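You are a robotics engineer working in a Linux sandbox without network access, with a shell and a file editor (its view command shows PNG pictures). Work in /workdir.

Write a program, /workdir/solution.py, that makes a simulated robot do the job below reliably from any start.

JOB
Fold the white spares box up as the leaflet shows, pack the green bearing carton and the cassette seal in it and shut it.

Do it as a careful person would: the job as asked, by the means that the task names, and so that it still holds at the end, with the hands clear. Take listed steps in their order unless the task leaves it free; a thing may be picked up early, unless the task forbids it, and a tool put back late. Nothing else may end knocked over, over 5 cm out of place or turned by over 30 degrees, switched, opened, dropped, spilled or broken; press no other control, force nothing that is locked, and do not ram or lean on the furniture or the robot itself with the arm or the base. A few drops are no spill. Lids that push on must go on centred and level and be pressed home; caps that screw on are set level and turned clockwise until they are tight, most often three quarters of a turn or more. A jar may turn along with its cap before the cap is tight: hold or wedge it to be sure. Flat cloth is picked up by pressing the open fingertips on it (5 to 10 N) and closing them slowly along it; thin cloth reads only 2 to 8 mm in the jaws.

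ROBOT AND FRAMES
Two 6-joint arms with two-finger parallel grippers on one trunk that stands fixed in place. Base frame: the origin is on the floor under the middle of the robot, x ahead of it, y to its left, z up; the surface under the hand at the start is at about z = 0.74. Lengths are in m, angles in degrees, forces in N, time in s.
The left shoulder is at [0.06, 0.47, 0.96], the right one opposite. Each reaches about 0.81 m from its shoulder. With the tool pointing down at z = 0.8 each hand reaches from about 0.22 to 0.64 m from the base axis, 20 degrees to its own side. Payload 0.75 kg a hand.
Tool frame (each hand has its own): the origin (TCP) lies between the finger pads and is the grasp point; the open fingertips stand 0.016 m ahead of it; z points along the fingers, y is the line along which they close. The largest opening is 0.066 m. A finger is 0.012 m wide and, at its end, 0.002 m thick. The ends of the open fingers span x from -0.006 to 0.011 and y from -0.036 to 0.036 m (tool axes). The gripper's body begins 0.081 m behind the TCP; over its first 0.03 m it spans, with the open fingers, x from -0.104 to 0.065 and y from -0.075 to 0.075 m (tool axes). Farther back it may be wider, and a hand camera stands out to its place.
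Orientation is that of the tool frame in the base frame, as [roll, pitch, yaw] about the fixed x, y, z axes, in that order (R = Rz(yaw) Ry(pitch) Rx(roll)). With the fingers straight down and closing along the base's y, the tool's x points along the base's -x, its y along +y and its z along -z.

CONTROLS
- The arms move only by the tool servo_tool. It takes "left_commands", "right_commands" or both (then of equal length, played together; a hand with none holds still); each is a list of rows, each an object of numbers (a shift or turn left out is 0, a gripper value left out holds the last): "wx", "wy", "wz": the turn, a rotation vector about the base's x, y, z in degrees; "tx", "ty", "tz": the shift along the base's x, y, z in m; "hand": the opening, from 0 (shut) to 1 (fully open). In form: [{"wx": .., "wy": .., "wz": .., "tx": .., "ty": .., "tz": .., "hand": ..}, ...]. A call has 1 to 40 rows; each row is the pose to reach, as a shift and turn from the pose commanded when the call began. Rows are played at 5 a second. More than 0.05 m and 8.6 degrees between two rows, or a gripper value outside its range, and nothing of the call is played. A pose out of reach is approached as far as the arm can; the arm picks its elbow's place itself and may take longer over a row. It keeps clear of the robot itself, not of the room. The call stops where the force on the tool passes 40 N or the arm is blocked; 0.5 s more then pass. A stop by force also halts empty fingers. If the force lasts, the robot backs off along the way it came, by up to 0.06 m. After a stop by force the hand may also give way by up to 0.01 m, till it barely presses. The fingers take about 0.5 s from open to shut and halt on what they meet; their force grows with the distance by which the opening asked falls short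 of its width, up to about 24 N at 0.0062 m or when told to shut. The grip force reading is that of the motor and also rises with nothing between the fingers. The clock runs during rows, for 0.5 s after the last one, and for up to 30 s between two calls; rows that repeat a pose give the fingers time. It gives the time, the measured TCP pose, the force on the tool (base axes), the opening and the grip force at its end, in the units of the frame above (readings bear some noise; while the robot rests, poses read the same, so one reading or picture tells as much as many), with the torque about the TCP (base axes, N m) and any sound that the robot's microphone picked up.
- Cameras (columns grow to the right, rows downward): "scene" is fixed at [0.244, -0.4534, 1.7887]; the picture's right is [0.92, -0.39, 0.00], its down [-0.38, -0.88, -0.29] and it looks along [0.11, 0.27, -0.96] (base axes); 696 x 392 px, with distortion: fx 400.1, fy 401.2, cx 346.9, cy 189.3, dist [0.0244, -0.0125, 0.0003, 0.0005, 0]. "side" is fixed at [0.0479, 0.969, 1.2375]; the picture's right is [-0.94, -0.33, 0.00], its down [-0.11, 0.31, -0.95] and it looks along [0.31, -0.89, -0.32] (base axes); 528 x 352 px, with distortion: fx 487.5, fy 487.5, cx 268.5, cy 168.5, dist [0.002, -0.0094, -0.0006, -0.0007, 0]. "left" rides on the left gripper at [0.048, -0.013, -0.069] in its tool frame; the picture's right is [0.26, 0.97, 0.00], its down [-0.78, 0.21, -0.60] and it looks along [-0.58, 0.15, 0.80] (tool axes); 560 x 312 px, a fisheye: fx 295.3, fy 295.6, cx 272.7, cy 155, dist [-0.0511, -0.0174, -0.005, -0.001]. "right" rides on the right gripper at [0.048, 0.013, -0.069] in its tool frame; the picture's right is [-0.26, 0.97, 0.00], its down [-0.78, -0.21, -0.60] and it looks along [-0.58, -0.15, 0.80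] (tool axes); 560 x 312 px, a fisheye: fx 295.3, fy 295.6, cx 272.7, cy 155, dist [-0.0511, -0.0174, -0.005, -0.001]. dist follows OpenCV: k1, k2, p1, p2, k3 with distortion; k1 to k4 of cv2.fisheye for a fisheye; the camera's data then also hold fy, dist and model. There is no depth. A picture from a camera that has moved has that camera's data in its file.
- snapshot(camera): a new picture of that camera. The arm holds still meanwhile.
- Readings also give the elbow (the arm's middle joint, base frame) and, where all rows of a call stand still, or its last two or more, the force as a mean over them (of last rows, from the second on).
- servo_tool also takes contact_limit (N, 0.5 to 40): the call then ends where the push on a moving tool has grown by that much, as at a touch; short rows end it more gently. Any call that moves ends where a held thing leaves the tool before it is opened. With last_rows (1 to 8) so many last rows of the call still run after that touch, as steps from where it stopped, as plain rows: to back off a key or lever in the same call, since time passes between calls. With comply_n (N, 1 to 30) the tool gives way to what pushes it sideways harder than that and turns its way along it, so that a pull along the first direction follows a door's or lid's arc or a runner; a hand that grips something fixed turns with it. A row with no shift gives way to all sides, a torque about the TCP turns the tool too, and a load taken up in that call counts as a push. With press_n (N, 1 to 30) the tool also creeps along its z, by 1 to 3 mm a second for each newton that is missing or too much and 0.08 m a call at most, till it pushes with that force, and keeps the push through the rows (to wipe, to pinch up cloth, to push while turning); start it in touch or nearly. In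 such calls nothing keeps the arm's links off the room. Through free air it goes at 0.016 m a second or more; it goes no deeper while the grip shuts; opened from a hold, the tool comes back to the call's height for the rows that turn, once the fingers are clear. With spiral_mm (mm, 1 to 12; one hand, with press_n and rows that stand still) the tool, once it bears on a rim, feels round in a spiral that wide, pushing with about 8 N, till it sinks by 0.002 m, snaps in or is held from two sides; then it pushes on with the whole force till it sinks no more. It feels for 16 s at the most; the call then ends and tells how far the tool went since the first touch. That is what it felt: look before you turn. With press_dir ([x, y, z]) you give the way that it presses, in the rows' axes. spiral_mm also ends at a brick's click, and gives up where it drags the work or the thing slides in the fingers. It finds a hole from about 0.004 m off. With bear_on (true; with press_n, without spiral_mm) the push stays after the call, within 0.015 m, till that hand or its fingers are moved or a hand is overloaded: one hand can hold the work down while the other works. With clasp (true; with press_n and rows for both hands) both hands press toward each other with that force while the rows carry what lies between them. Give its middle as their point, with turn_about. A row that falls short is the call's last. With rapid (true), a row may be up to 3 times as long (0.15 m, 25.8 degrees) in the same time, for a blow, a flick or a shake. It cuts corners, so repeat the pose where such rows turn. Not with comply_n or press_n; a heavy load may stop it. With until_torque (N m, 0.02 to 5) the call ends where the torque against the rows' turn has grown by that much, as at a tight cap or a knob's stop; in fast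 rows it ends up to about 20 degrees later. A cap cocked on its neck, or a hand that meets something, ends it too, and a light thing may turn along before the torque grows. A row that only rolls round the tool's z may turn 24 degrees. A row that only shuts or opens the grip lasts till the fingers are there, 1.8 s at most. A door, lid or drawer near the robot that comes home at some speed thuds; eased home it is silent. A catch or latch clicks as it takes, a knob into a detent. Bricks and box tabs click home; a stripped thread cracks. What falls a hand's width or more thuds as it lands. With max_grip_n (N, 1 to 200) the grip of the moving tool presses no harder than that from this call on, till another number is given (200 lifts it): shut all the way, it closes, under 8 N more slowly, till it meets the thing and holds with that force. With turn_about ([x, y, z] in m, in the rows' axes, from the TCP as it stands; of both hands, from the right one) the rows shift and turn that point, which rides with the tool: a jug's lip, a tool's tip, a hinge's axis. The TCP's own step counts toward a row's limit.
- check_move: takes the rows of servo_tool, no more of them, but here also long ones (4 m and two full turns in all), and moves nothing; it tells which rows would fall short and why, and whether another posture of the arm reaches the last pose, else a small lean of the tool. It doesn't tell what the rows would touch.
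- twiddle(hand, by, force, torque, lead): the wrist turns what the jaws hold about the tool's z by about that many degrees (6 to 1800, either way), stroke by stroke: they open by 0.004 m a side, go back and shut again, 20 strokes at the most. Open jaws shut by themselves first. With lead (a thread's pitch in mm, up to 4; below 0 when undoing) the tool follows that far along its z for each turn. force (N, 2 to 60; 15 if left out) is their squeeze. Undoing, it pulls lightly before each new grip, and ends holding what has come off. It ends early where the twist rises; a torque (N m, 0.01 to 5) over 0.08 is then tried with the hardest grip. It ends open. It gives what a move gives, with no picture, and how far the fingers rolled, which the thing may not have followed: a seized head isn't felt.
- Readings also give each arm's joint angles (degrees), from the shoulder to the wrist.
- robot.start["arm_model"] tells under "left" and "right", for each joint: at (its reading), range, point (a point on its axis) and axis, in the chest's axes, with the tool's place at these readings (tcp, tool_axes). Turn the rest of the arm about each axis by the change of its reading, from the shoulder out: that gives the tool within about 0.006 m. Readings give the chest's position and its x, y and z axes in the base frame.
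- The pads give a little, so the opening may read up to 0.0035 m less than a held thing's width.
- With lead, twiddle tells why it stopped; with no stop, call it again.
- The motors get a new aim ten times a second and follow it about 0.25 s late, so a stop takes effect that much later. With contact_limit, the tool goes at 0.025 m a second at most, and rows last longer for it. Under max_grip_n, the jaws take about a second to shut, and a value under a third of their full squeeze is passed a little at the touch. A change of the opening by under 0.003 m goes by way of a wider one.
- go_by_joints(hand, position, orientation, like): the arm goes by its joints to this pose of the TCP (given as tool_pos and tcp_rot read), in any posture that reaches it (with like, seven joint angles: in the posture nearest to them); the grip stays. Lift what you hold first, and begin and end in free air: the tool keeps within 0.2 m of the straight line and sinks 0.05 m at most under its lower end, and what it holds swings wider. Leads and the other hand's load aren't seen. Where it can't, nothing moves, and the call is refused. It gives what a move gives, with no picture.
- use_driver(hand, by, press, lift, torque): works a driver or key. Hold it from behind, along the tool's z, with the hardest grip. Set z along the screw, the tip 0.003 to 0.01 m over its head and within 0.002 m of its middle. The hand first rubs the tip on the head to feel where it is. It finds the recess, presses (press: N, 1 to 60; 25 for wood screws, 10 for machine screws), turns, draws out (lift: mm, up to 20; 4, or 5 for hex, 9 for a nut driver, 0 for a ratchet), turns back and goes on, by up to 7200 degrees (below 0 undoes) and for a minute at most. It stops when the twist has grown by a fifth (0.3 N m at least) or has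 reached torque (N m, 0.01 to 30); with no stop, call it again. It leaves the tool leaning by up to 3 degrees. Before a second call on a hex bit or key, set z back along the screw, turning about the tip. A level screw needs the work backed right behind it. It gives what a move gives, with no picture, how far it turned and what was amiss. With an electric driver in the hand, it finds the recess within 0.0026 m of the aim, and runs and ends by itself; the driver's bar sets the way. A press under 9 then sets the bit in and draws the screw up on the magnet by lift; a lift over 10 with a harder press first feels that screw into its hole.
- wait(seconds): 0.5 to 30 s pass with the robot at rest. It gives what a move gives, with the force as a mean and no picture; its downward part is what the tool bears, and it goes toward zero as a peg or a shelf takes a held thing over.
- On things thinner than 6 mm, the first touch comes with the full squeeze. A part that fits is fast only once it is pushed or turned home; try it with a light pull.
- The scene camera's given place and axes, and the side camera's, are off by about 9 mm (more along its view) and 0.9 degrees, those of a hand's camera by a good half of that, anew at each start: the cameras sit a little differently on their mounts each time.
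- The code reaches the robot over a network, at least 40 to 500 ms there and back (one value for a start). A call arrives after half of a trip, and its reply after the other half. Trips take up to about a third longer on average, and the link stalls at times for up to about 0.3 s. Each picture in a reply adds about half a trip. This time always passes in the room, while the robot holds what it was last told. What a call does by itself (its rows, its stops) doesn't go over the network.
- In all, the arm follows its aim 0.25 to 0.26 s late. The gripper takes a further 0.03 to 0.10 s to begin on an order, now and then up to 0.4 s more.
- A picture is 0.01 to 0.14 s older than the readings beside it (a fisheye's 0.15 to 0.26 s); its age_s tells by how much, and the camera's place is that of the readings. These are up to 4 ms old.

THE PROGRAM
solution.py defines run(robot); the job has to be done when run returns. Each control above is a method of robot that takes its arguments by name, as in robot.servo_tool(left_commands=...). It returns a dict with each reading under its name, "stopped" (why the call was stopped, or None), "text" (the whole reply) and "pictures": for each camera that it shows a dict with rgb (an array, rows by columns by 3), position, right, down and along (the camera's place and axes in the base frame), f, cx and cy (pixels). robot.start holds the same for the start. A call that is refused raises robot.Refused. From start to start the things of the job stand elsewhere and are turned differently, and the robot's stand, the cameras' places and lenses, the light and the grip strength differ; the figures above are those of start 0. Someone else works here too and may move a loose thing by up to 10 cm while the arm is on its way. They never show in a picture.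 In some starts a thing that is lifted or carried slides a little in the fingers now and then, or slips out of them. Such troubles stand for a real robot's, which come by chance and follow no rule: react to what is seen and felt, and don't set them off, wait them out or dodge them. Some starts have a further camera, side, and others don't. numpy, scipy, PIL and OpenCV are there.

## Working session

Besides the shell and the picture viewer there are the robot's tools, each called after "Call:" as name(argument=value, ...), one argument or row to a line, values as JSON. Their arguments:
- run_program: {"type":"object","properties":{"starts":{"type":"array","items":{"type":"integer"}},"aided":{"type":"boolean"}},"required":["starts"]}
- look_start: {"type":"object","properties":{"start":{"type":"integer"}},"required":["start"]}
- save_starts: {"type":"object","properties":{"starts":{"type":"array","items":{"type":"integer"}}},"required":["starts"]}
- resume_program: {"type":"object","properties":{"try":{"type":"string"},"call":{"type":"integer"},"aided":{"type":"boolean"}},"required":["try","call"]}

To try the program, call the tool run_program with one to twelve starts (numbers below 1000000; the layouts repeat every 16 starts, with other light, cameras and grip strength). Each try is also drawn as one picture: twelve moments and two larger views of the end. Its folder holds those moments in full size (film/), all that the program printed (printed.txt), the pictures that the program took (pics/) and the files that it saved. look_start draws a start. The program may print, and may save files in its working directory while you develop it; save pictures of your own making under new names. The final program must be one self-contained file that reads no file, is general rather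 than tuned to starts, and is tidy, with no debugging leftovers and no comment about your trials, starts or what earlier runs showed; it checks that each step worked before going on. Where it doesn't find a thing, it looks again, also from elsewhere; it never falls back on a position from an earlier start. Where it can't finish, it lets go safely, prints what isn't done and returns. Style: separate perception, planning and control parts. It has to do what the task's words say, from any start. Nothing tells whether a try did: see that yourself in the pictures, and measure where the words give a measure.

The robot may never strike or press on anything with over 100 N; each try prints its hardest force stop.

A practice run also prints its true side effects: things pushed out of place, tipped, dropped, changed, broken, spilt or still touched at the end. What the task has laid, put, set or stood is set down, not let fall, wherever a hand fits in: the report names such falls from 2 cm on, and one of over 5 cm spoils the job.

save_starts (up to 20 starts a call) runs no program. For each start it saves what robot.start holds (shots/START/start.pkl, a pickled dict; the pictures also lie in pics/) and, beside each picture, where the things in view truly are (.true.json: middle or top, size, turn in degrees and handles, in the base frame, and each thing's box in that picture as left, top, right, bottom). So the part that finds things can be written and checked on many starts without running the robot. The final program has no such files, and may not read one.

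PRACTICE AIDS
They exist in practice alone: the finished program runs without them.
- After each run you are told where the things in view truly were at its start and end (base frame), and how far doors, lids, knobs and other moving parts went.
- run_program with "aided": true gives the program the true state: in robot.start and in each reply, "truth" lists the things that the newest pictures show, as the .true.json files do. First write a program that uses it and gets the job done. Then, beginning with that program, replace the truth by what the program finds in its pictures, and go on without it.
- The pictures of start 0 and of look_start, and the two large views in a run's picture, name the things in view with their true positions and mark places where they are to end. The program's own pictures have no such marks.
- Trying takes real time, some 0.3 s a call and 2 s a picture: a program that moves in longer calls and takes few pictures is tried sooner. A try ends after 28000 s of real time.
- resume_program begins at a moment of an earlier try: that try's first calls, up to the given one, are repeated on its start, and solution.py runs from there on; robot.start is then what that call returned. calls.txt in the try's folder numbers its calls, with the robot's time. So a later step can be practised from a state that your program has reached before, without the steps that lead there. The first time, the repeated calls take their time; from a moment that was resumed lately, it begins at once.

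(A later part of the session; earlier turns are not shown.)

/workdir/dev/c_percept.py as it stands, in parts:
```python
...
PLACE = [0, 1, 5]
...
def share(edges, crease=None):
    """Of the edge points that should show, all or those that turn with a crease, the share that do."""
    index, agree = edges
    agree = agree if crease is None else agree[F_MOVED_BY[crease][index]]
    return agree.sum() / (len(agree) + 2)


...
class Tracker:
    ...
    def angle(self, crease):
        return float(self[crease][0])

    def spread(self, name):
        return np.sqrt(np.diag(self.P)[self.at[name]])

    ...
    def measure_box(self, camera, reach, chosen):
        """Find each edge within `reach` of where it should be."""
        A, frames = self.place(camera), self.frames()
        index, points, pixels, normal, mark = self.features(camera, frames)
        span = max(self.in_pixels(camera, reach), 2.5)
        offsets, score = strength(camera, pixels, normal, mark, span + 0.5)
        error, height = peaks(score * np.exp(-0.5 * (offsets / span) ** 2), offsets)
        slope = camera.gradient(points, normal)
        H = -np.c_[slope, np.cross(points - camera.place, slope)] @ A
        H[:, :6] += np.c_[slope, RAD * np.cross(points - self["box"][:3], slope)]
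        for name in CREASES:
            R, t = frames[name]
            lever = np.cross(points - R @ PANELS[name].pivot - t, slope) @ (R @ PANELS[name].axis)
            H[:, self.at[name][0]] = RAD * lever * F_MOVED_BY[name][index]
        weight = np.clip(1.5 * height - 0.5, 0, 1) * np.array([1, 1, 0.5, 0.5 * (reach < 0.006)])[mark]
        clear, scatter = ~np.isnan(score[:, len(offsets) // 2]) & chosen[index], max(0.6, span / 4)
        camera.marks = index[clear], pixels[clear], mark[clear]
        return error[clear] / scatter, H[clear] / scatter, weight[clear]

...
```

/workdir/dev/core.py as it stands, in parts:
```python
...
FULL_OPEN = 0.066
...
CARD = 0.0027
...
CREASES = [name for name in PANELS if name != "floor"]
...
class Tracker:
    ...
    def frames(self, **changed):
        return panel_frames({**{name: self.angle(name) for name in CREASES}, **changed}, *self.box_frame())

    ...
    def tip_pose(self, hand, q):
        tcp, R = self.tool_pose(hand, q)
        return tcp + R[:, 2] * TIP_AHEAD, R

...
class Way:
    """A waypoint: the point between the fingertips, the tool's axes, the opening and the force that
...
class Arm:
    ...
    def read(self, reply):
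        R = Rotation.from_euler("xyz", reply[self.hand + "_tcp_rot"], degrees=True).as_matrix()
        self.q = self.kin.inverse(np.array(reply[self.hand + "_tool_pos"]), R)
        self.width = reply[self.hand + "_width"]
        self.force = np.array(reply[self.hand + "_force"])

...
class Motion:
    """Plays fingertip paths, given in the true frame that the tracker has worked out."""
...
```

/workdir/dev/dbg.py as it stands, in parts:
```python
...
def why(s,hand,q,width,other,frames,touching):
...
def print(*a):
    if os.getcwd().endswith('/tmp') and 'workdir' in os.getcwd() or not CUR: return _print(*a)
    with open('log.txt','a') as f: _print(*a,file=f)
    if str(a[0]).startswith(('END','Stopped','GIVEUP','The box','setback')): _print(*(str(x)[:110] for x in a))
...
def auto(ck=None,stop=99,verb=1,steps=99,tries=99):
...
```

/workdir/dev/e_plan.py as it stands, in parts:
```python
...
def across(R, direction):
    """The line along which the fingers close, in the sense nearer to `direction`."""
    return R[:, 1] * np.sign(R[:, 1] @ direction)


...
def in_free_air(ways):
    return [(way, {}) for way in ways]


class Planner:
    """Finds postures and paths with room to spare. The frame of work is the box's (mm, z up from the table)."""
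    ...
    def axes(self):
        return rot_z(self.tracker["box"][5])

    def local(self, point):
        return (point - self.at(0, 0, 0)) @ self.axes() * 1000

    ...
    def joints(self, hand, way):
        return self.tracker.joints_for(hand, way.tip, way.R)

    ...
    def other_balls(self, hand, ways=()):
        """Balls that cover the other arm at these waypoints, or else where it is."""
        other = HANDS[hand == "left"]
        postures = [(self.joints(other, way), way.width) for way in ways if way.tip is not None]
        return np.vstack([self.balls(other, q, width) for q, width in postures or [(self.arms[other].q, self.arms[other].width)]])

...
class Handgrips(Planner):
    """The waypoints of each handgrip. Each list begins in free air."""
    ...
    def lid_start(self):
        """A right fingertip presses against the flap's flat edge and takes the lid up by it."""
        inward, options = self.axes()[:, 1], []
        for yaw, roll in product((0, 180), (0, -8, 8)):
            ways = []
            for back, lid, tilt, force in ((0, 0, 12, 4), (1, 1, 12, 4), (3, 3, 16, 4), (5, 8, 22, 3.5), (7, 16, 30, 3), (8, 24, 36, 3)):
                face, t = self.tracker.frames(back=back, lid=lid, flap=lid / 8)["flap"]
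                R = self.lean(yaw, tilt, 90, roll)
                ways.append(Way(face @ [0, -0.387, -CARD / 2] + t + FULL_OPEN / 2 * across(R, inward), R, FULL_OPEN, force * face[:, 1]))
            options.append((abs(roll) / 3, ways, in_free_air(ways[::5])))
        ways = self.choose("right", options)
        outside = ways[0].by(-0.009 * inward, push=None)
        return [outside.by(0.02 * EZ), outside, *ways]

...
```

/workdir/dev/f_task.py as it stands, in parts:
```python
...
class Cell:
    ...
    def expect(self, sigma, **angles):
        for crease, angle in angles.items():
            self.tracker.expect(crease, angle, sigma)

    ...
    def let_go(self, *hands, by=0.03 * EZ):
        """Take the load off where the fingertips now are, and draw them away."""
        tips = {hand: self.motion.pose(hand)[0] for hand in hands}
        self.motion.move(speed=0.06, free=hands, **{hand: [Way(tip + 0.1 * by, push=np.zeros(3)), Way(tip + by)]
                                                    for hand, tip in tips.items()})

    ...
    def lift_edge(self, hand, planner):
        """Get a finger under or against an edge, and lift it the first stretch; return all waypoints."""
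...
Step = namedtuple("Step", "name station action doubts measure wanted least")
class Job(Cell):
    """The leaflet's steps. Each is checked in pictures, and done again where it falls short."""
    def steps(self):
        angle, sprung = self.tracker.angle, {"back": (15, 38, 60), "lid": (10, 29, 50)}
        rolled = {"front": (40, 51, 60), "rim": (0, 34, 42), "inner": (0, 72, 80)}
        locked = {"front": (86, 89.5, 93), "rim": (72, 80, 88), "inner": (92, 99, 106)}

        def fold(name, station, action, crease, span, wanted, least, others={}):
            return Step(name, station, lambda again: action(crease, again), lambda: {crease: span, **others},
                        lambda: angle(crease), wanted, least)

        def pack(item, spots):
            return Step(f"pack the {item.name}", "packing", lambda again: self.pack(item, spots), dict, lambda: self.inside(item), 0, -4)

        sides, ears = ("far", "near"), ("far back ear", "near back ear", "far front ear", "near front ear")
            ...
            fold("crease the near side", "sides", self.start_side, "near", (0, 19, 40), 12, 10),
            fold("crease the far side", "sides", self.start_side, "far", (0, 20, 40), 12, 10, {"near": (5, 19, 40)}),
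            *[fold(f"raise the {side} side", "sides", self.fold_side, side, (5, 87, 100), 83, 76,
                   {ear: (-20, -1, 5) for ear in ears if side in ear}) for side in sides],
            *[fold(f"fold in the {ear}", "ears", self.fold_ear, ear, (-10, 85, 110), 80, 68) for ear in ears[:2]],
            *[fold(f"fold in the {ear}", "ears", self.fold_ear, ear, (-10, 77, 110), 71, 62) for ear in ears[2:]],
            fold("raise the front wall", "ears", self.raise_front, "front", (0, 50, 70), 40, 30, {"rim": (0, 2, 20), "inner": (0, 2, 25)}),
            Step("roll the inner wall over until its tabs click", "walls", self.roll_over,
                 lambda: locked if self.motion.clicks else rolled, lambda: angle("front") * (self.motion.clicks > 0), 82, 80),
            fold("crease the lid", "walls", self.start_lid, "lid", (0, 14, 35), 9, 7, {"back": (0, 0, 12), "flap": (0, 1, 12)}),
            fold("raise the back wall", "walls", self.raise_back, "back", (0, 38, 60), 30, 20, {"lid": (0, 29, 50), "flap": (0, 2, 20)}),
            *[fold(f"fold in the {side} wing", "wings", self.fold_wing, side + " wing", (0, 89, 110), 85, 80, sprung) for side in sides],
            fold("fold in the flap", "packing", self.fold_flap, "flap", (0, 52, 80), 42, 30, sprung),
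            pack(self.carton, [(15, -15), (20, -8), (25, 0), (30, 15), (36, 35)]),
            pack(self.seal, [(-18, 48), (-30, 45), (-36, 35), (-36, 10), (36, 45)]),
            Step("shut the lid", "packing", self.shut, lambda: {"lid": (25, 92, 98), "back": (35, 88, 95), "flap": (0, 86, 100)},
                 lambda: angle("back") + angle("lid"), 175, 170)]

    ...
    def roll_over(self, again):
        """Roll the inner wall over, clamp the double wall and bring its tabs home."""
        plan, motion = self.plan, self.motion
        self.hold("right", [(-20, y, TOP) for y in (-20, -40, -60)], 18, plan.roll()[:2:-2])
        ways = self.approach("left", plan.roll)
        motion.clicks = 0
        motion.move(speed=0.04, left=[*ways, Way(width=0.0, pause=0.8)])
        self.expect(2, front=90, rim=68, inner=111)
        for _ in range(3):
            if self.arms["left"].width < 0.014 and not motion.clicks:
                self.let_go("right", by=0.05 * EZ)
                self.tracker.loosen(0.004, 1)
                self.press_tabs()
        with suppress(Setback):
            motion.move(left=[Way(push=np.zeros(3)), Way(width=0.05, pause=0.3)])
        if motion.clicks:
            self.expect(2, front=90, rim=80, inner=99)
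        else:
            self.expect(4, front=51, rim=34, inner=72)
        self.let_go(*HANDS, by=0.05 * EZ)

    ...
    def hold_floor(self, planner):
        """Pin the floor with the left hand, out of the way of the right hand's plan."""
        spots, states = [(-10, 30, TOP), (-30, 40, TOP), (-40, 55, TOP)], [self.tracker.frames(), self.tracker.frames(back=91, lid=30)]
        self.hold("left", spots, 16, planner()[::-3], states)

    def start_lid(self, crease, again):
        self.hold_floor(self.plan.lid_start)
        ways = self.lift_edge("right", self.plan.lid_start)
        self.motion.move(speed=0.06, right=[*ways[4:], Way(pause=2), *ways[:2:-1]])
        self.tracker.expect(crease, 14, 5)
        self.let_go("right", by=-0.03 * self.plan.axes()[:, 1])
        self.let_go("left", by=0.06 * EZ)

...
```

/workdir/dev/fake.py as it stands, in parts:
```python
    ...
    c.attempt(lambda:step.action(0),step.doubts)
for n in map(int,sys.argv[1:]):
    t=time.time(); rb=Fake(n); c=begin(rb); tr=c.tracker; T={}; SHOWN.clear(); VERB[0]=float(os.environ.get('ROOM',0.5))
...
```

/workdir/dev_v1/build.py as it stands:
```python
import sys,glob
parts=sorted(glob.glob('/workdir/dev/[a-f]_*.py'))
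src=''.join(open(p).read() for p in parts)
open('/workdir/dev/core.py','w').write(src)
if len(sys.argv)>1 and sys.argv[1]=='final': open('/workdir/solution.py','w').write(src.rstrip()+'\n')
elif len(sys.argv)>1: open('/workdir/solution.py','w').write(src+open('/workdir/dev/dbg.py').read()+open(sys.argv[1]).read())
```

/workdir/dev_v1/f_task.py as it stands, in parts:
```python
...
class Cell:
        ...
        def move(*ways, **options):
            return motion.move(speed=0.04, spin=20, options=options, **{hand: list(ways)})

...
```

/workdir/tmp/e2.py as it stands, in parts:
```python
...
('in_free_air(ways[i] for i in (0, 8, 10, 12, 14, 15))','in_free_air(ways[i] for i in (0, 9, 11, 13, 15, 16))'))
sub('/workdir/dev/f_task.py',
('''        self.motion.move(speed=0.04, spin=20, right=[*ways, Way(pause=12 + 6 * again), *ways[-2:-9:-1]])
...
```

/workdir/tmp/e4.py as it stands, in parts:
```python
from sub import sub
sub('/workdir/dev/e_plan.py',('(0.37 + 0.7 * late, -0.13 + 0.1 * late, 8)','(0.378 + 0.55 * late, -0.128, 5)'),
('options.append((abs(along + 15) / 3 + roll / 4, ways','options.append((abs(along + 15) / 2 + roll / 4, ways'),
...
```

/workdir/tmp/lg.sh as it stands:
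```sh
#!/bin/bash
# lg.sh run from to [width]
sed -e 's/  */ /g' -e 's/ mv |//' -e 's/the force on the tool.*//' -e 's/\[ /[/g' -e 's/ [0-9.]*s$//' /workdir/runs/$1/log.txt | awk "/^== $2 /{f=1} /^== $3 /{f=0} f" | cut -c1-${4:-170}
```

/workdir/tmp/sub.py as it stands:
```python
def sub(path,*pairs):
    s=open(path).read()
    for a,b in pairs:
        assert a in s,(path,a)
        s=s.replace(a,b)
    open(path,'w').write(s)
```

View /workdir/runs/055_start11/film.png

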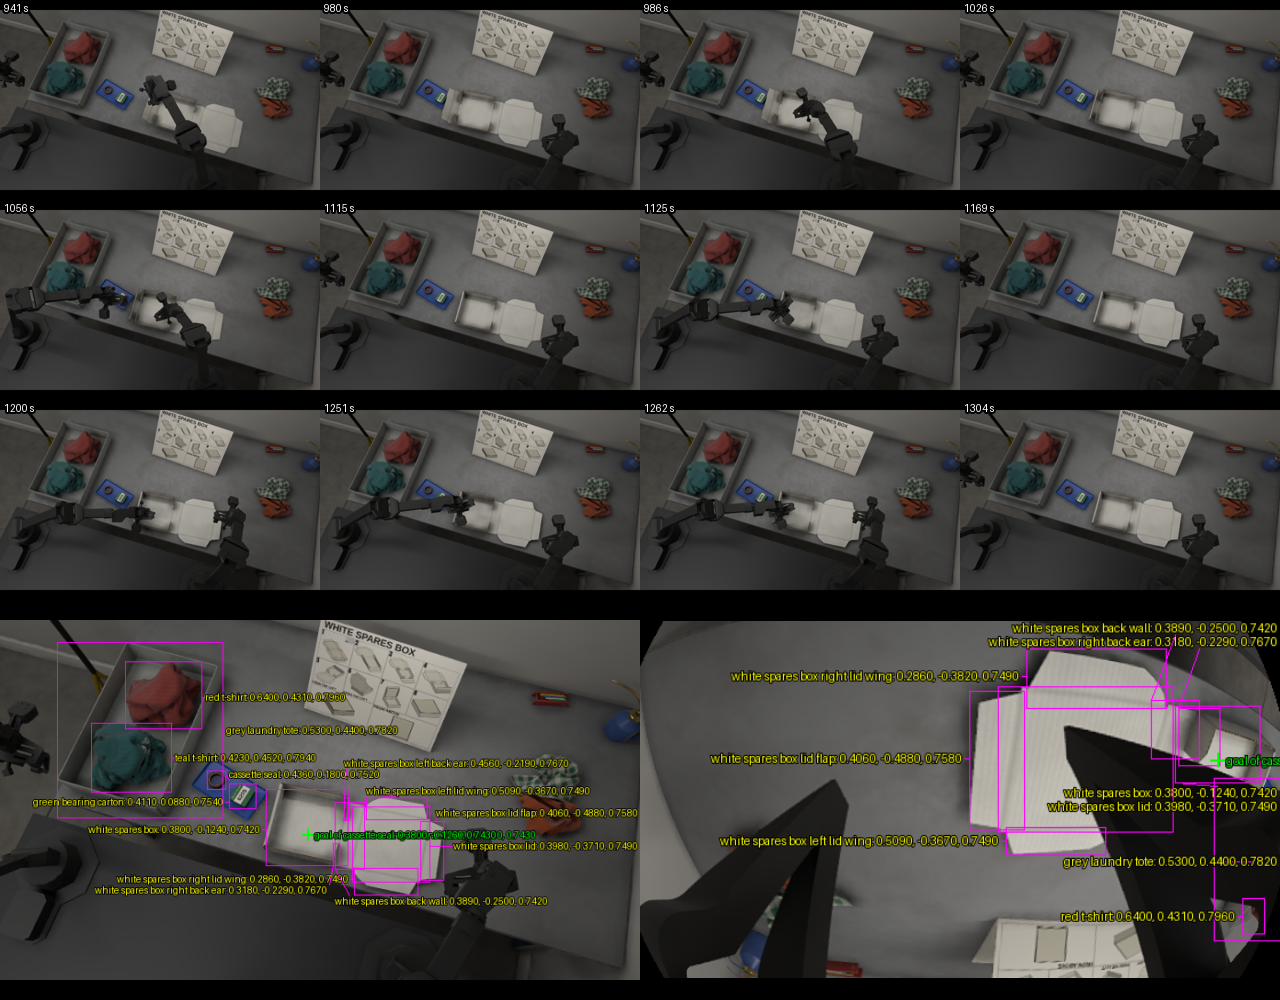

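```bash
cd /workdir; sed -n 352,400p dev_v1/f_task.py; grep -n "lid=" runs/04[0-6]_start11/printed.txt | head -24 | cut -c1-220
```

```text
            way.tip = way.tip + shift
        motion.move(speed=0.06, right=ways)
        motion.call("wait", seconds=2)
        motion.move(speed=0.08, right=ways[:1:-1])
        self.let_go("right", by=-0.03 * inward)

    def raise_back(self):
        """Take the raised flap in the jaws, and swing lid and back wall up."""
        plan, motion, tracker = self.plan, self.motion, self.tracker
        inward, options, depth = plan.axes() @ EY, [], 0.028
        rest = [tracker.angle(name) for name in ("back", "lid", "flap")]
        for yaw, roll, last in product((0, 180), (0, -8, 8), (42, 34, 26)):
            stages = [rest, (8, 15, 2), (17, 15, 4), (27, 15, 5), *[(back, 15, 0) for back in (40, 53, 66, 79, 91)], (91, last, 0)]
            ways = []
            for back, lid, flap in stages:
                face, t = tracker.frames(back=back, lid=lid, flap=flap)["flap"]
                tilt = min(90 - back - lid - flap, 43)
                R, width = plan.lean(yaw, tilt, 90, roll), 0.05 * (90 - back - lid - flap - tilt) / 30
                edge = face @ [0, -0.387, 0] + t
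                ways.append(Way(edge + depth * R[:, 2] + width / 2 * R[:, 1] * np.sign(R[:, 1] @ inward), R, min(width, FULL_OPEN)))
            options.append((abs(roll) / 3 + (42 - last) / 4, ways, [(way, {}) for way in ways[::-3] + ways[:1]]))
        ways = plan.choose("right", options, [None])
        below = Way(ways[0].tip - 0.008 * EZ, ways[0].R, FULL_OPEN)
        self.travel("right", Way(below.tip - 0.045 * inward, below.R, FULL_OPEN), 0.003)
        for part in ([below] + ways[:2], ways[2:4], ways[4:7], ways[7:9], ways[9:]):
            motion.move(speed=0.07, right=part)
            self.note("up", ["right"])
        motion.call("wait", seconds=5)
        motion.move(speed=0.1, right=[*ways[:4:-1], Way(width=0.04), Way()])
        self.let_go("right", by=-0.05 * ways[5].R[:, 2])
        self.note("free")

    def lead(self, crease, grips, courses):
        """Grip a panel of the standing lid, and lead it along one of the courses.

        A course lists stages: the angles of back wall, lid and the panel, the pull along the lid, and a time to hold.
        """
        plan, motion, tracker = self.plan, self.motion, self.tracker
        rest, options = [*(tracker.angle(name) for name in ("back", "lid", crease)), 0, 0], []
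        for (cost, spot, bearing), flip, (extra, course) in product(grips, (1, -1), enumerate(courses)):
            along = rot_z(bearing) @ EX
            axes, stages, legs = np.c_[np.cross(flip * EZ, along), flip * EZ, along], np.array([rest, *course], float), []
            for first, last in zip(stages, stages[1:]):
                ways = []
                for back, lid, angle, pull, _ in np.linspace(first, last, 5):
                    frames = tracker.frames(**{"back": back, "lid": lid, crease: angle})
                    face, t = frames[crease]
                    ways.append(Way(face @ [*spot, 0] / 1000 + t, face @ axes, 0.0, -pull * frames["lid"][0][:, 1]))
                legs.append((ways, last[4]))
runs/040_start11/printed.txt:2:316 grip | r [ 100.6 -177.6  185.7] e[ 0.7 -2.6  2.1] F[15.  6.  2.] w2 far=88 fbe=82 ffe=90 fw=72 flap=-5 front=90 inner=103 lid=40 near=89 nbe=85 nfe=90 rim=76 [383 -134 741 12 0]
runs/040_start11/printed.txt:3:317 bend | r [ 100.4 -157.1  195.5] e[ 0.6 -5.3 -0.3] F[-13.  -9.  -3.] w2 back=40 far=88 ffe=90 fw=72 flap=-5 front=90 inner=103 lid=36 near=89 nbe=85 nfe=90 rim=76 [383 -134 741 12 0]
runs/040_start11/printed.txt:4:318 bend | r [  90.2 -154.5  196.2] e[ 0.3 -3.9  0.1] F[12.  5.  1.] w2 back=40 far=88 ffe=90 fw=94 flap=-5 front=90 inner=103 lid=36 near=89 nbe=85 nfe=90 rim=76 [383 -134 741 12 0]
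runs/040_start11/printed.txt:5:319 bend | r [  69.4 -174.3  190.6] e[ 0.  -9.1 -1.5] F[9. 3. 1.] w3 back=41 far=88 ffe=90 fw=150 flap=-35 front=90 inner=103 lid=32 near=89 nbe=85 nfe=90 rim=76 [383 -134 741 12 0]
runs/040_start11/printed.txt:6:320 held | r [  69.2 -174.7  191.4] e[-0.2 -9.5 -0.7] F[ 8.  0. -1.] w3 back=43 far=88 ffe=90 fw=151 flap=-34 front=90 inner=103 lid=29 near=89 nbe=85 nfe=90 rim=76 [383 -133 741 12 0]
runs/040_start11/printed.txt:7:321 open | r [  90.2 -174.8  184.9] e[ 0.3 -0.8  0.9] F[-9. -4. -2.] w35 far=88 fbe=82 ffe=90 fw=90 flap=-5 front=90 inner=103 lid=34 near=89 nbe=85 nfe=90 rim=76 [383 -134 741 12 0]
runs/040_start11/printed.txt:11:325 grip | r [ -99.  -195.5  173.6] e[-0.9  0.1 -0.3] F[-1.  1.  3.] w2 far=88 fbe=82 ffe=90 flap=-5 front=90 inner=103 lid=34 near=89 nbe=85 nfe=90 nw=75 rim=76 [382 -134 741 12 0]
runs/040_start11/printed.txt:12:326 bend | r [ -98.2 -152.4  196. ] e[-0.  -1.2  0. ] F[-5. -5. -4.] w2 back=50 far=88 ffe=90 flap=-5 front=90 inner=103 lid=25 near=89 nbe=86 nfe=90 nw=75 rim=76 [382 -134 741 12 0]
runs/040_start11/printed.txt:13:327 bend | r [ -89.9 -151.4  196. ] e[-0.1 -0.8 -0.1] F[-6. -6. -2.] w2 back=49 far=88 ffe=90 flap=-5 front=90 inner=103 lid=26 near=89 nbe=86 nfe=90 nw=94 rim=76 [382 -134 741 12 0]
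runs/040_start11/printed.txt:14:328 bend | r [ -69.5 -168.4  191.5] e[-0.2 -3.2 -0.6] F[-8. -6.  0.] w3 back=48 far=88 ffe=90 flap=-40 front=90 inner=103 lid=24 near=89 nbe=86 nfe=90 nw=148 rim=76 [382 -134 741 11 0]
runs/040_start11/printed.txt:15:329 held | r [ -69.6 -168.   192.1] e[-0.3 -2.7 -0.1] F[-6. -5.  0.] w3 back=49 far=88 ffe=90 flap=-40 front=90 inner=103 lid=23 near=89 nbe=86 nfe=90 nw=148 rim=76 [382 -134 741 11 0]
runs/040_start11/printed.txt:16:330 open | r [ -90.6 -195.3  173.6] e[-0.7 -0.3 -0.5] F[7. 4. 0.] w35 back=29 far=88 ffe=90 flap=-21 front=90 inner=103 lid=34 near=89 nbe=85 nfe=90 nw=88 rim=76 [382 -134 741 11 0]
runs/041_start11/printed.txt:2:334 grip | r [  -0.6 -240.9  207.7] e[-0.6  0.6 -0.6] F[ 3. -2.  3.] w2 back=28 far=88 fbe=82 fw=90 flap=-20 front=90 inner=103 lid=35 near=89 nbe=85 nw=88 rim=76 [382 -134 741 11 0]
runs/041_start11/printed.txt:3:335 bend | r [  -0.8 -195.2  233. ] e[-0.8  5.1  0.7] F[-7. -3. -4.] w2 back=42 far=88 fbe=85 fw=90 flap=24 front=90 inner=103 lid=32 near=89 nbe=85 nw=88 rim=76 [382 -134 741 11 0]
runs/041_start11/printed.txt:4:336 bend | r [  -0.2 -262.5  186. ] e[-0.2  2.8  1.2] F[2. 1. 4.] w2 back=22 far=88 fbe=79 fw=90 flap=63 front=90 inner=103 lid=31 near=89 nbe=85 nw=88 rim=76 [382 -134 741 11 0]
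runs/041_start11/printed.txt:5:337 bend | r [   0.5 -285.9  155.6] e[0.5 0.7 1.9] F[4. 1. 3.] w2 back=13 far=88 fbe=76 fw=90 flap=91 front=90 inner=103 lid=30 near=89 nbe=85 nw=88 rim=76 [382 -134 741 11 0]
runs/041_start11/printed.txt:6:338 held | r [  -0.5 -286.4  154.3] e[-0.5  0.2  0.6] F[1. 0. 2.] w2 back=13 far=88 fbe=76 fw=90 flap=92 front=90 inner=103 lid=30 near=89 nbe=85 nw=88 rim=76 [381 -134 741 11 0]
runs/041_start11/printed.txt:7:339 open | r [   0.7 -222.3  212.4] e[0.7 0.1 1.7] F[ 0. -0. -5.] w35 back=18 far=88 fbe=77 fw=90 flap=54 front=90 inner=103 lid=41 near=89 nbe=85 nw=88 rim=76 [381 -134 741 11 0]
runs/041_start11/printed.txt:8:340 free | r [   0.4 -192.4  259.6] e[-0.2  0.2  0.9] F[-6. -6. -3.] w35 back=18 far=88 fbe=77 fw=90 flap=52 front=90 inner=103 lid=32 near=89 nbe=85 nw=88 rim=76 [381 -134 741 11 0]
runs/041_start11/printed.txt:14:352 grip | l [185.2 247.3  10. ] e[ 1.  -0.9  0.3] F[-6.  3.  5.] w51 far=88 fbe=77 flap=52 front=90 inner=103 lid=30 nw=88 rim=76 [348 -121 741 20 0]
runs/041_start11/printed.txt:15:355 over | l [ 17.9 -20.6  82.8] e[ 1.4 -0.2 -0.6] F[-1.  2. -4.] w51 back=18 far=88 fbe=77 fw=90 flap=52 front=90 inner=103 lid=30 near=88 nbe=84 nw=88 rim=76 [348 -121 741 20 0]
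runs/041_start11/printed.txt:16:356 down | l [ 19.5 -18.6   7.1] e[ 3.1  1.8 -1.4] F[-5. 13.  6.] w51 back=18 far=88 fbe=77 fw=90 flap=52 front=90 inner=103 lid=30 near=88 nbe=84 nw=88 rim=76 [348 -121 741 20 0]
runs/041_start11/printed.txt:18:362 grip | l [134.9 173.6   7.6] e[ 0.7  0.9 -0.7] F[-2.  1.  6.] w55 back=18 far=88 fbe=77 flap=52 front=90 inner=103 lid=30 near=88 nbe=84 nw=88 rim=76 [347 -122 741 20 0]
runs/041_start11/printed.txt:19:365 over | l [-19.1  42.2  81.2] e[-1.1 -0.4 -0.9] F[  8. -17.  -4.] w55 back=18 far=88 fbe=77 flap=52 front=90 inner=103 lid=30 near=88 nbe=84 nw=88 rim=76 [347 -122 741 20 0]
```

```bash
cd /workdir; for r in 034 035 036 037 039; do echo "-- $r"; grep -E "lid=|back=" runs/${r}_start11/printed.txt | sed -E 's/ (far|near|fbe|ffe|nbe|nfe|front|inner|rim)=[0-9-]+//g; s/  +/ /g' | head -16 | cut -c1-150; done
```

```text
-- 034
-- 035
-- 036
268 up | r [ -0.8 -352.2 38.1] e[0.3 0.3 0.1] F[-0. -7. -5.] w66 back=2 lid=4 [375 -138 741 7 0]
269 up | r [ -0.6 -350.4 69.8] e[ 0.4 0.7 -1.8] F[-5. -4. -0.] w66 back=5 lid=7 [375 -138 741 7 0]
270 up | r [ -0.5 -341.9 119. ] e[ -0.1 -20.3 -5.6] F[ 7. -12. -1.] w63 back=7 flap=3 lid=15 [375 -138 741 7 0]
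271 up | r [ 13.2 -223.1 233.1] e[13.2 -2.4 -7.9] F[ 3. -0. -3.] w25 lid=14 [377 -136 741 9 0]
272 up | r [ 25.4 -44.2 257.9] e[25.4 -1.4 -8.3] F[-6. -3. -2.] w25 lid=14 [377 -136 741 9 0]
273 up | r [ 27. 57.1 200.5] e[26.9 2.7 -6.7] F[-8. -8. -2.] w25 lid=14 [377 -136 741 9 0]
276 free | l [-3.9 31. 3. ] e[ 2.2 3.2 -2.3] F[ 2. 2. 20.] w0 | r [ 27.3 -247.6 260.8] e[16.1 -3.1 -9.5] F[ 0. 1. -5.] w25 lid=14 [377 -136 741 9 0]
-- 037
281 up | r [ 0.7 -335.1 92.5] e[ 0.7 -0.4 -1.2] F[ 7. -3. -5.] w37 lid=23 [377 -136 741 9 0]
282 up | r [ 4.1 -300.7 159.3] e[ 4.1 -1.3 -4.5] F[ 7. -2. -5.] w2 back=8 flap=3 lid=37 [377 -136 741 9 0]
283 up | r [ 18.4 -158.1 249.6] e[18.3 -3.7 -2.4] F[-14. -5. -10.] w2 back=20 flap=-6 lid=64 [383 -136 749 12 4]
284 up | r [ 22.7 -45.8 248.1] e[22.6 -2.2 -2.8] F[-16. -17. -10.] w3 back=27 flap=-10 lid=84 [389 -136 756 15 8]
285 up | r [ 20.2 1.8 235.9] e[20.2 8.4 -0.4] F[-16. -17. -7.] w2 back=82 flap=-5 lid=40 [388 -133 743 14 1]
288 free | l [ 0.2 30. 3. ] e[ 7.6 3.8 -2.3] F[ 4. -3. 19.] w0 | r [ 38.4 -240.9 281.9] e[20.1 -6.7 1.8] F[-0. 1. -4.] w40 back=37 lid=30 [384 -134 74
296 grip | r [ 123.1 -204.5 182.7] e[ 9. -3.5 10.7] F[16. 3. 1.] w2 back=36 fw=2 lid=32 [384 -134 741 11 0]
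297 bend | r [ 124.7 -120.1 209. ] e[13.7 0.9 11.6] F[-21. -9. -9.] w3 back=58 fw=24 lid=29 [385 -133 741 13 0]
298 bend | r [ 109.4 -110.3 208.4] e[11.6 0.5 10.7] F[14. 11. -1.] w3 back=55 fw=68 lid=32 [386 -133 741 13 0]
299 bend | r [ 87.5 -113.1 208. ] e[ 7.1 0.3 10.3] F[10. 7. -2.] w3 back=55 fw=114 lid=32 [386 -133 741 13 0]
301 open | r [ 104.8 -188.9 185.8] e[ 6.4 -7. 5.8] F[14. 3. 1.] w35 back=35 fw=66 lid=32 [385 -133 741 13 0]
302 free | r [ 118.8 -205.3 260.5] e[10.3 -5. 21. ] F[-14. -2. -5.] w35 back=35 fw=66 lid=32 [385 -133 741 13 0]
306 grip | r [-115.1 -206.5 173. ] e[-3.1 -3.6 3. ] F[2. 0. 3.] w2 back=33 fw=66 lid=33 [385 -133 741 13 0]
307 bend | r [-103.3 -126.6 204. ] e[ 6. -4.5 6.6] F[-10. -8. -4.] w2 back=61 fw=66 lid=27 nw=26 [388 -132 742 15 0]
308 bend | r [ -88.3 -117.3 205.6] e[ 8.9 -4.5 7.8] F[-8. -6. -7.] w2 back=61 fw=66 lid=26 nw=71 [388 -132 741 15 0]
309 bend | r [ -69.7 -122.4 206.4] e[11.7 -7.3 8.8] F[-6. -5. -7.] w3 back=61 fw=66 lid=24 nw=116 [388 -132 741 15 0]
-- 039
295 grip | r [ 131.2 -203.9 186.1] e[12.1 -2.3 12.3] F[17. 3. 1.] w2 back=37 lid=31 [384 -134 741 11 0]
296 bend | r [ 126.4 -120.5 210.3] e[11. -1.9 10.8] F[-18. -9. -5.] w2 back=55 fw=26 lid=33 [384 -134 741 11 0]
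297 bend | r [ 109.2 -106.5 209.7] e[10.2 -0.5 9.8] F[14. 9. 1.] w4 back=53 fw=64 lid=35 [384 -134 741 11 0]
298 bend | r [ 75.8 -113.7 209.1] e[5.9 2.9 9.6] F[ 8. 7. -1.] w6 back=52 fw=118 lid=35 [384 -134 741 11 0]
299 held | r [ 75.4 -115.1 211.4] e[ 5.5 1.5 11.8] F[-2. 0. -5.] w6 back=55 fw=120 lid=29 [384 -134 741 12 0]
300 open | r [ 104.6 -179.1 198.3] e[11.1 -1.8 14. ] F[9. 2. 2.] w35 back=34 fw=71 lid=35 [384 -134 741 12 0]
301 free | r [ 115.6 -194.7 269.2] e[11.3 0. 18.2] F[-3. -1. -4.] w35 back=34 fw=71 lid=35 [384 -134 741 12 0]
307 grip | r [-115.4 -199.3 173.6] e[ 1.6 -0.9 0.1] F[-1. -1. 2.] w2 back=33 lid=36 [384 -134 741 12 0]
308 bend | r [-112.4 -163.2 193.7] e[ 1.2 -0.2 1. ] F[-3. -3. -5.] w2 back=50 lid=25 nw=26 [384 -134 741 12 0]
309 bend | r [ -97.2 -152.8 197. ] e[ 1.3 -1. 1.1] F[-4. -4. -5.] w2 back=50 lid=25 nw=72 [384 -134 741 12 0]
310 bend | r [ -71.3 -163.9 193.9] e[ 0.2 -2.6 0.7] F[-8. -5. -1.] w2 back=48 flap=-17 lid=25 nw=138 [384 -134 741 12 0]
311 held | r [ -71.3 -164.4 193.8] e[ 0.2 -3.1 0.6] F[-9. -6. -1.] w3 back=48 flap=-18 lid=25 nw=138 [384 -134 741 12 0]
312 open | r [ -92.9 -175.9 183.1] e[ 0.3 -0.4 0.8] F[ 6. 4. -1.] w35 back=35 flap=-5 lid=35 nw=75 [383 -134 741 12 0]
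313 free | r [ -92.4 -177.5 240. ] e[ 1.4 -0.6 2. ] F[ 0. 1. -5.] w35 back=35 flap=-5 lid=35 nw=75 [383 -134 741 12 0]
```

```bash
cd /workdir; sed -n '/^class Tracker/,/def kinship/p' dev/c_percept.py
```

```text
class Tracker:
    """An iterated Kalman filter on picture edges. Lengths in m, angles in degrees."""

    def __init__(self, arms):
        self.arms, self.casts = arms, {}
        blocks = [("box", [1, 1, 3e-4, 0.05, 0.05, 90]), ("scene", [0.008] * 2 + [0.012] + [0.7] * 3),
                  ("scene jitter", [3e-4] * 3 + [0.01] * 3)] + [(name, [0.3]) for name in CREASES]
        for hand in HANDS:
            blocks += [(hand + " joints", [0.8, 0.8, 0.8, 2.5, 2.5, 2.5]), (hand + " tool", [0.002] * 3),
                       (hand + " mount", [0.005] * 3 + [0.4] * 3), (hand + " local", [0.0012] * 3 + [0.2] * 3)]
        ends = np.cumsum([len(sigma) for _, sigma in blocks])
        self.at = {name: np.arange(end - len(sigma), end) for (name, sigma), end in zip(blocks, ends)}
        self.sigma = np.concatenate([sigma for _, sigma in blocks])
        self.reset()

    def reset(self):
        self.x, self.P = np.zeros(len(self.sigma)), np.diag(self.sigma ** 2)
        self.x[2] = TABLE_Z + CARD / 2
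        self.seen_from = {hand: (np.zeros(3), np.eye(3)) for hand in HANDS}
        self.table_edge = 0.0

    def __getitem__(self, name):
        return self.x[self.at[name]]

    def angle(self, crease):
        return float(self[crease][0])

    def spread(self, name):
        return np.sqrt(np.diag(self.P)[self.at[name]])

    def forget(self, index, value, sigma):
        self.x[index] = value
        self.P[index, :] = self.P[:, index] = 0
        self.P[index, index] = np.square(sigma)

    def expect(self, crease, angle, sigma):
        self.forget(self.at[crease], angle, sigma)

    def loosen(self, shift, twist, bend=0.0):
        """The box may have slid, and its folded creases may have crept."""
        folded = [self.at[name][0] for name in CREASES if abs(self.angle(name)) > 8]
        self.P[PLACE, PLACE] += np.square([shift, shift, twist])
        self.P[folded, folded] += bend ** 2

    def box_frame(self):
        x = self["box"]
        return from_rotvec([x[3], x[4], 0]) @ rot_z(x[5]), x[:3]

    def frames(self, **changed):
        return panel_frames({**{name: self.angle(name) for name in CREASES}, **changed}, *self.box_frame())

    # ---- arms and cameras

    def kinship(self, hand, tcp, R):
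```

```bash
cd /workdir; cat > tmp/e5.py <<'EOF'
from sub import sub
sub('/workdir/dev/c_percept.py',
('''    def loosen(self, shift''','''    def lively(self):
        """The creases that are folded and not held fast."""
        return [name for name in CREASES if abs(self.angle(name)) > 8 and self.spread(name)[0] > FAST]

    def loosen(self, shift'''),
('for name in CREASES if abs(self.angle(name)) > 8]\n        self.P[PLACE','for name in self.lively()]\n        self.P[PLACE'),
('''        for name in CREASES:
            if self.angle(name) > 8 and share(edges, name) < 0.55:''','''        for name in self.lively():
            if share(edges, name) < 0.55:'''))
s=open('/workdir/dev/c_percept.py').read()
import re
i=s.index('PLACE ='); print(s[i:i+80])
s=s[:i]+'FAST = 0.1\n'+s[i:]; open('/workdir/dev/c_percept.py','w').write(s)
sub('/workdir/dev/f_task.py',
('''        locked = {"front": (86, 89.5, 93), "rim": (72, 80, 88), "inner": (92, 99, 106)}
''',''),
('lambda: locked if self.motion.clicks else rolled','lambda: {"front": (80, 89.5, 95)} if self.motion.clicks else rolled'),
('''            self.expect(2, front=90, rim=80, inner=99)
''','''            self.expect(FAST / 2, front=89.5, rim=82, inner=97, far=89, near=89, **{"far front ear": 90, "near front ear": 90})
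'''),
('''            fold("crease the lid", "walls", self.start_lid, "lid", (0, 14, 35), 9, 7, {"back": (0, 0, 12), "flap": (0, 1, 12)}),
''','''            Step("crease the lid", "walls", self.start_lid, lambda: {"lid": (0, 12, 30), "back": (0, 1, 20), "flap": (0, 1, 10)},
                 lambda: angle("back") + angle("lid"), 8, 6),
'''),
('''    def start_lid(self, crease, again):
        self.hold_floor(self.plan.lid_start)
        ways = self.lift_edge("right", self.plan.lid_start)
        self.motion.move(speed=0.06, right=[*ways[4:], Way(pause=2), *ways[:2:-1]])
        self.tracker.expect(crease, 14, 5)
        self.let_go("right", by=-0.03 * self.plan.axes()[:, 1])
''','''    def start_lid(self, again):
        self.hold_floor(self.plan.lid_start)
        ways = self.lift_edge("right", self.plan.lid_start)
        self.motion.move(speed=0.06, right=[*ways[4:], Way(pause=3 + 3 * again), *ways[-2:2:-1]])
        self.expect(5, lid=12)
        self.let_go("right", by=-0.04 * self.plan.axes()[:, 1])
'''))
sub('/workdir/dev/e_plan.py',
('''            for back, lid, tilt, force in ((0, 0, 12, 4), (1, 1, 12, 4), (3, 3, 16, 4), (5, 8, 22, 3.5), (7, 16, 30, 3), (8, 24, 36, 3)):
''','''            for back, lid, tilt, force, depth in ((0, 0, 12, 4, 0), (1, 1, 12, 4, 0), (3, 3, 16, 4, 0), (5, 8, 22, 3.5, 0),
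                                                  (8, 15, 30, 3, 0.002), (11, 22, 34, 3, 0.006), (12, 33, 34, 2.5, 0.012)):
'''),
('''                ways.append(Way(face @ [0, -0.387, -CARD / 2] + t + FULL_OPEN / 2 * across(R, inward), R, FULL_OPEN, force * face[:, 1]))
            options.append((abs(roll) / 3, ways, in_free_air(ways[::5])))''','''                edge = face @ [0, -0.387, -CARD / 2] + t
                ways.append(Way(edge + depth * R[:, 2] + FULL_OPEN / 2 * across(R, inward), R, FULL_OPEN, force * face[:, 1]))
            options.append((abs(roll) / 3, ways, in_free_air(ways[::3])))'''))
EOF
cd tmp; python e5.py; cd ..; python dev/build.py; OMP_NUM_THREADS=1 python dev/fake.py 11 2>&1 | tail -8 | cut -c1-200; cat > tmp/x.py <<'EOF'
_ro=Job.roll_over; _rl=Handgrips.roll; _mv=Motion.move
def _mv3(s,speed=0.12,spin=28,free=(),**paths):
    who=traceback.extract_stack()[-2].name
    fine=(who=='roll_over' and len(paths.get('left',()))>6) or who=='start_lid'
    if not fine: return _mv(s,speed,spin,free,**paths)
    (h,ways),=paths.items(); first=7 if who=='roll_over' else 1
    for part in [ways[:first]]+[[w] for w in ways[first:]]: _mv(s,speed,spin,free,**{h:part})
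Motion.move=_mv3
run=auto('053_start11',verb=1,tries=3)
EOF
python dev/build.py tmp/x.py
```

```text
PLACE = [0, 1, 5]
# What an edge of the card looks like: a brown cut face, a bri
    ~~~~~~~~^^^^^^^^^^
  File "/workdir/dev/fake.py", line 19, in survey
    c.park()
    ~~~~~~^^
  File "solution.py", line 1577, in park
    def calibrate(self):
        ^^^^^^^^^^^^^^^^
solx.GiveUp: the hands cannot get clear
```

Call:
resume_program(
  try="053_start11",
  call=370,
  aided=true,
)

```text
start 11: the program ran to its end; ended at 1051 s after 50 calls; force stops 0; side effects: none; picture: runs/056_start11/film.png
truly, at the start (base frame, m): white spares box middle [0.476, -0.253, 0.741], turned 171.0 degrees; green bearing carton middle [0.411, 0.088, 0.754], turned -12.0 degrees; white spares box inside top [0.475, -0.254, 0.743], turned 171.0 degrees; cassette seal middle [0.436, 0.18, 0.752], turned 165.0 degrees; white spares box back wall middle [0.455, -0.378, 0.741], turned to -0.0 degrees (shut 90.0, open 0.0); white spares box right side middle [0.356, -0.233, 0.741], turned to 0.0 degrees (shut 90.0, open 0.0); white spares box right back ear middle [0.335, -0.357, 0.741], turned to 0.0 degrees (shut 90.0, open 0.0); white spares box left side middle [0.596, -0.273, 0.741], turned to 0.0 degrees (shut 90.0, open 0.0); white spares box left back ear middle [0.575, -0.397, 0.741], turned to 0.0 degrees (shut 90.0, open 0.0); white spares box lid middle [0.435, -0.498, 0.741], turned to 0.0 degrees (shut 90.0, open 0.0); white spares box front wall middle [0.496, -0.128, 0.741], turned to -0.0 degrees (shut 90.0, open 0.0); blue order tray middle [0.423, 0.134, 0.746], turned -15.0 degrees; white spares box right lid wing middle [0.324, -0.483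, 0.741], turned to 0.0 degrees (shut 90.0, open 0.0); white spares box right front ear middle [0.377, -0.107, 0.741], turned to -0.0 degrees (shut 90.0, open 0.0); white spares box wall top middle [0.501, -0.1, 0.741], turned to -0.0 degrees (shut 90.0, open 0.0); white spares box left lid wing middle [0.545, -0.519, 0.741], turned to 0.0 degrees (shut 90.0, open 0.0)
truly, at the end (base frame, m): white spares box middle [0.381, -0.134, 0.741], turned -177.0 degrees; green bearing carton middle [0.411, 0.088, 0.754], turned -12.0 degrees; white spares box inside top [0.381, -0.136, 0.743], turned -177.0 degrees; cassette seal middle [0.436, 0.18, 0.752], turned 165.0 degrees; white spares box wall top middle [0.375, -0.036, 0.792], turned to 86.2 degrees (shut 90.0, open 0.0); white spares box inner wall middle [0.375, -0.039, 0.767], turned to 93.0 degrees (shut 90.0, open 0.0); white spares box front wall middle [0.375, -0.032, 0.767], turned to 89.4 degrees (shut 90.0, open 0.0); white spares box right front ear middle [0.308, -0.04, 0.767], turned to 89.6 degrees (shut 90.0, open 0.0); white spares box left front ear middle [0.443, -0.032, 0.767], turned to 89.6 degrees (shut 90.0, open 0.0); white spares box left side middle [0.478, -0.128, 0.767], turned to 89.1 degrees (shut 90.0, open 0.0); white spares box right side middle [0.284, -0.14, 0.767], turned to 89.1 degrees (shut 90.0, open 0.0); blue order tray middle [0.423, 0.134, 0.746], turned -15.0 degrees; white spares box left back ear middle [0.456, -0.23, 0.767], turned to 85.9 degrees (shut 90.0, open 0.0); white spares box right back ear middle [0.318, -0.238, 0.767], turned to 85.6 degrees (shut 90.0, open 0.0); white spares box back wall middle [0.389, -0.261, 0.742], turned to 0.0 degrees (shut 90.0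, open 0.0); white spares box lid middle [0.396, -0.382, 0.742], turned to -0.0 degrees (shut 90.0, open 0.0)
truly, parts that move: white spares box back wall turns from 90 (shut) to 0 (open) degrees: -0 at the start, -1.6 to 0.1 on the way, 0 at the end; white spares box right side turns from 90 (shut) to 0 (open) degrees: 0 at the start, 0 to 89.1 on the way, 89.1 at the end; white spares box right back ear turns from 90 (shut) to 0 (open) degrees: 0 at the start, 0 to 85.6 on the way, 85.6 at the end; white spares box left side turns from 90 (shut) to 0 (open) degrees: 0 at the start, 0 to 89.1 on the way, 89.1 at the end; white spares box left back ear turns from 90 (shut) to 0 (open) degrees: 0 at the start, 0 to 85.9 on the way, 85.9 at the end; white spares box lid turns from 90 (shut) to 0 (open) degrees: 0 at the start, -0.6 to 0.1 on the way, -0 at the end; white spares box front wall turns from 90 (shut) to 0 (open) degrees: -0 at the start, -0 to 92.3 on the way, 89.4 at the end; white spares box right lid wing turns from 90 (shut) to 0 (open) degrees: 0 at the start, 0 to 1.1 on the way, 1.1 at the end
GIVEUP the hands cannot get clear
END call 420 t 1051.1 {'front': 90, 'rim': 82, 'inner': 97, 'back': 0, 'lid': 0, 'flap': 0, 'far': 89, 'ffe': 90, 'fbe': 85, 'fw': 1
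```

```bash
cd /workdir; d=$(ls runs | tail -1); echo $d; tmp/lg.sh $d 9 99 150 | grep -v "by scene" | grep -v "^ pin\|^ side_grip" | tail -n +6 | head -170
```

```text
056_start11
 382 est s0.88/378 box [378.1 -130.5 3.9] err [-3.9 0.5 -0.1]
 385 est s0.84/271 r0.67/57 box [378.1 -130.6 3.9] err [-3.9 0.4 -0.1]
 387 r [-20 -36 5] e[-2. -0.6 0.4] F[-4 0 31] w0 [383 -130 741 4 0]
 391 est s0.86/294 l0.79/28 box [379.4 -129.6 3.8] err [-3.6 1.4 -0.2]
 394 l [-20 93 54] e[-5.4 0.6 -3.6] F[-5 9 7] w60 ffe=104 front=92 inner=13 near=82 nfe=107 rim=52 [383 -131 741 4 0]
 395 l [-20 90 46] e[-4.9 1.6 -1.1] F[-8 13 12] w60 inner=30 [383 -131 741 4 0]
 396 l [-18 86 41] e[-3.3 -1.3 5.9] F[-9 14 18] w60 inner=45 rim=46 [383 -131 741 4 0]
 397 l [-17 82 40] e[-2.2 -5.2 13.9] F[-11 18 25] w52 far=82 inner=52 nfe=105 rim=42 [383 -131 741 4 0]
 398 l [-18 87 23] e[-3.1 -0.5 1. ] F[-1 2 4] w39 far=86 ffe=93 front=90 inner=86 near=86 nfe=93 rim=51 [384 -131 741 4 0]
 399 l [-20 91 13] e[-5.2 0.7 -5.7] F[-4 11 5] w22 ffe=90 inner=106 nfe=90 rim=56 [384 -131 741 4 0]
 400 l [-20 95 10] e[-5.1 -0.6 -5.2] F[-5 13 5] w13 far=88 inner=114 near=88 rim=62 [384 -131 741 4 0]
 401 l [-20 97 9] e[-5. -1.9 -4.3] F[-6 16 6] w8 inner=116 rim=64 [384 -131 741 4 0]
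 402 l [-20 97 9] e[-5. -1.9 -4.3] F[-6 15 5] w8 [384 -131 741 4 0]
 406 est s0.98/167 r0.80/50 box [381.3 -132.1 3.4] err [-0.7 0.9 -0.6] ffe=80~1.1T90 nfe=84~1.1T90
 412 r [74 97 57] e[-1.2 0.1 0.6] F[3 5 17] w0 [382 -134 744 4 1]
 413 r [74 96 57] e[-1.3 -0.6 0.4] F[0 4 24] w0 [382 -134 743 4 1]
 414 r [74 96 57] e[-1.2 -0.9 0.2] F[2 7 29] w0 [382 -134 742 4 0]
 415 r [74 96 57] e[-1.3 -1.1 0.1] F[-6 2 35] w0 inner=114 rim=66 [382 -134 742 4 0]
 416 l [-25 96 9] e[-7.2 -4.9 -5. ] F[2 1 2] w8 [382 -134 742 4 0]
 417 l [-25 96 8] e[-7.4 -5. -5.5] F[5 -5 1] w9 inner=107 rim=73 [382 -134 742 4 0]
 ! 418 ['heard: click, click']
 418 l [-25 96 8] e[-7.3 -5.1 -6.2] F[4 -5 2] w9 inner=99 rim=81 [382 -134 742 4 0]
 419 l [-19 101 8] e[-1.2 -0.5 -5.7] F[2 -2 -1] w49 inner=94 rim=85 [381 -134 741 3 0]
GIVEUP the hands cannot get clear
END call 420 t 1051.1 {'front': 90, 'rim': 82, 'inner': 97, 'back': 0, 'lid': 0, 'flap': 0, 'far': 89, 'ffe': 90, 'fbe': 85, 'fw': 1, 'near': 89, 'nfe
```

```bash
cd /workdir; V=1 OMP_NUM_THREADS=1 python dev/fake.py 11 2>&1 | tail -32 | cut -c1-160 | grep -v "\^\^" | head -14; sed -n '/    def fit(self/,/    def fit_fingers/p' dev/c_percept.py; grep -n "FAST" dev/*.py | grep -v core
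```

```text
layout 11 edge 0.268
  - crease the near side
  - crease the far side
  - raise the far side
  - raise the near side
  - fold in the far back ear
  - fold in the near back ear
  - fold in the far front ear
  - fold in the near front ear
  - raise the front wall
  - roll the inner wall over until its tabs click
Traceback (most recent call last):
  File "/workdir/dev/fake.py", line 45, in <module>
    for step in c.steps(): co(c,step)

    def fit_fingers(self, camera):
dev/c_percept.py:5:FAST = 0.1
dev/c_percept.py:187:        return [name for name in CREASES if abs(self.angle(name)) > 8 and self.spread(name)[0] > FAST]
dev/f_task.py:349:            self.expect(FAST / 2, front=89.5, rim=82, inner=97, far=89, near=89, **{"far front ear": 90, "near front ear": 90})
```

```bash
cd /workdir; cat > tmp/f2.py <<'EOF'
s=open('/workdir/dev/fake.py').read().replace("for n in map(int,sys.argv[1:]):","""_r=Planner.route
def r2(s,hand,goal):
    try: return _r(s,hand,goal)
    except Setback as e:
        a=s.arms[hand]; print('ROUTE',hand,e,s.local(s.tracker.tip_pose(hand,a.aim)[0]).round(),a.width,why(s,hand,a.aim,goal.width,s.other_balls(hand),s.tracker.frames(),False)); raise
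Planner.route=r2
for n in map(int,sys.argv[1:]):""")
open('/workdir/dev/fake.py','w').write(s)
EOF
python tmp/f2.py; OMP_NUM_THREADS=1 python dev/fake.py 11 2>&1 | grep ROUTE | head -4
```

```text
ROUTE left the left hand finds no free path [-15.  99.  64.] 0.05 other:12(b25) joints:13(b0)
ROUTE left the left hand finds no free path [-15.  99.  64.] 0.05 other:12(b25) joints:13(b0)
ROUTE left the left hand finds no free path [-15.  99.  64.] 0.05 other:12(b25) joints:13(b0)
```

```bash
cd /workdir; cat > tmp/f3.py <<'EOF'
s=open('/workdir/dev/fake.py').read().replace("s.tracker.frames(),False)); raise","""s.tracker.frames(),False))
        for u in np.linspace(0,1,11):
            q=a.aim+(s.joints(hand,goal)-a.aim)*u; print('ROUTE   ',q.round(),why(s,hand,q,goal.width,s.other_balls(hand),s.tracker.frames(),False))
        raise""")
open('/workdir/dev/fake.py','w').write(s)
EOF
python tmp/f3.py; OMP_NUM_THREADS=1 python dev/fake.py 11 2>&1 | grep ROUTE | head -12
```

```text
ROUTE left the left hand finds no free path [-15.  99.  64.] 0.05 other:12(b25) joints:13(b0)
ROUTE    [-62.  64.  40.   7.  71. 111.] other:12(b25) joints:13(b0)
ROUTE    [-54.  56.  48.   7.  72. 102.] other:-30(b14) joints:21(b0)
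ROUTE    [-45.  48.  55.   6.  73.  93.] other:-46(b14) joints:29(b0)
ROUTE    [-37.  41.  63.   5.  74.  84.] other:18(b23) joints:36(b0)
ROUTE    [-29.  33.  70.   4.  75.  75.] joints:44(b0) other:68(b23)
ROUTE    [-20.  25.  77.   4.  76.  66.] joints:45(b0) block5:102(b0)
ROUTE    [-12.  17.  85.   3.  77.  57.] joints:44(b0) block5:113(b0)
ROUTE    [-4.  9. 92.  2. 78. 48.] joints:43(b0) block5:125(b0)
ROUTE    [ 5.  1. 99.  1. 79. 39.] joints:42(b0) block5:131(b0)
ROUTE    [ 13.  -6. 107.   1.  79.  30.] joints:42(b0) block5:133(b0)
ROUTE    [ 21. -14. 114.  -0.  80.  21.] joints:41(b0) block5:130(b0)
```

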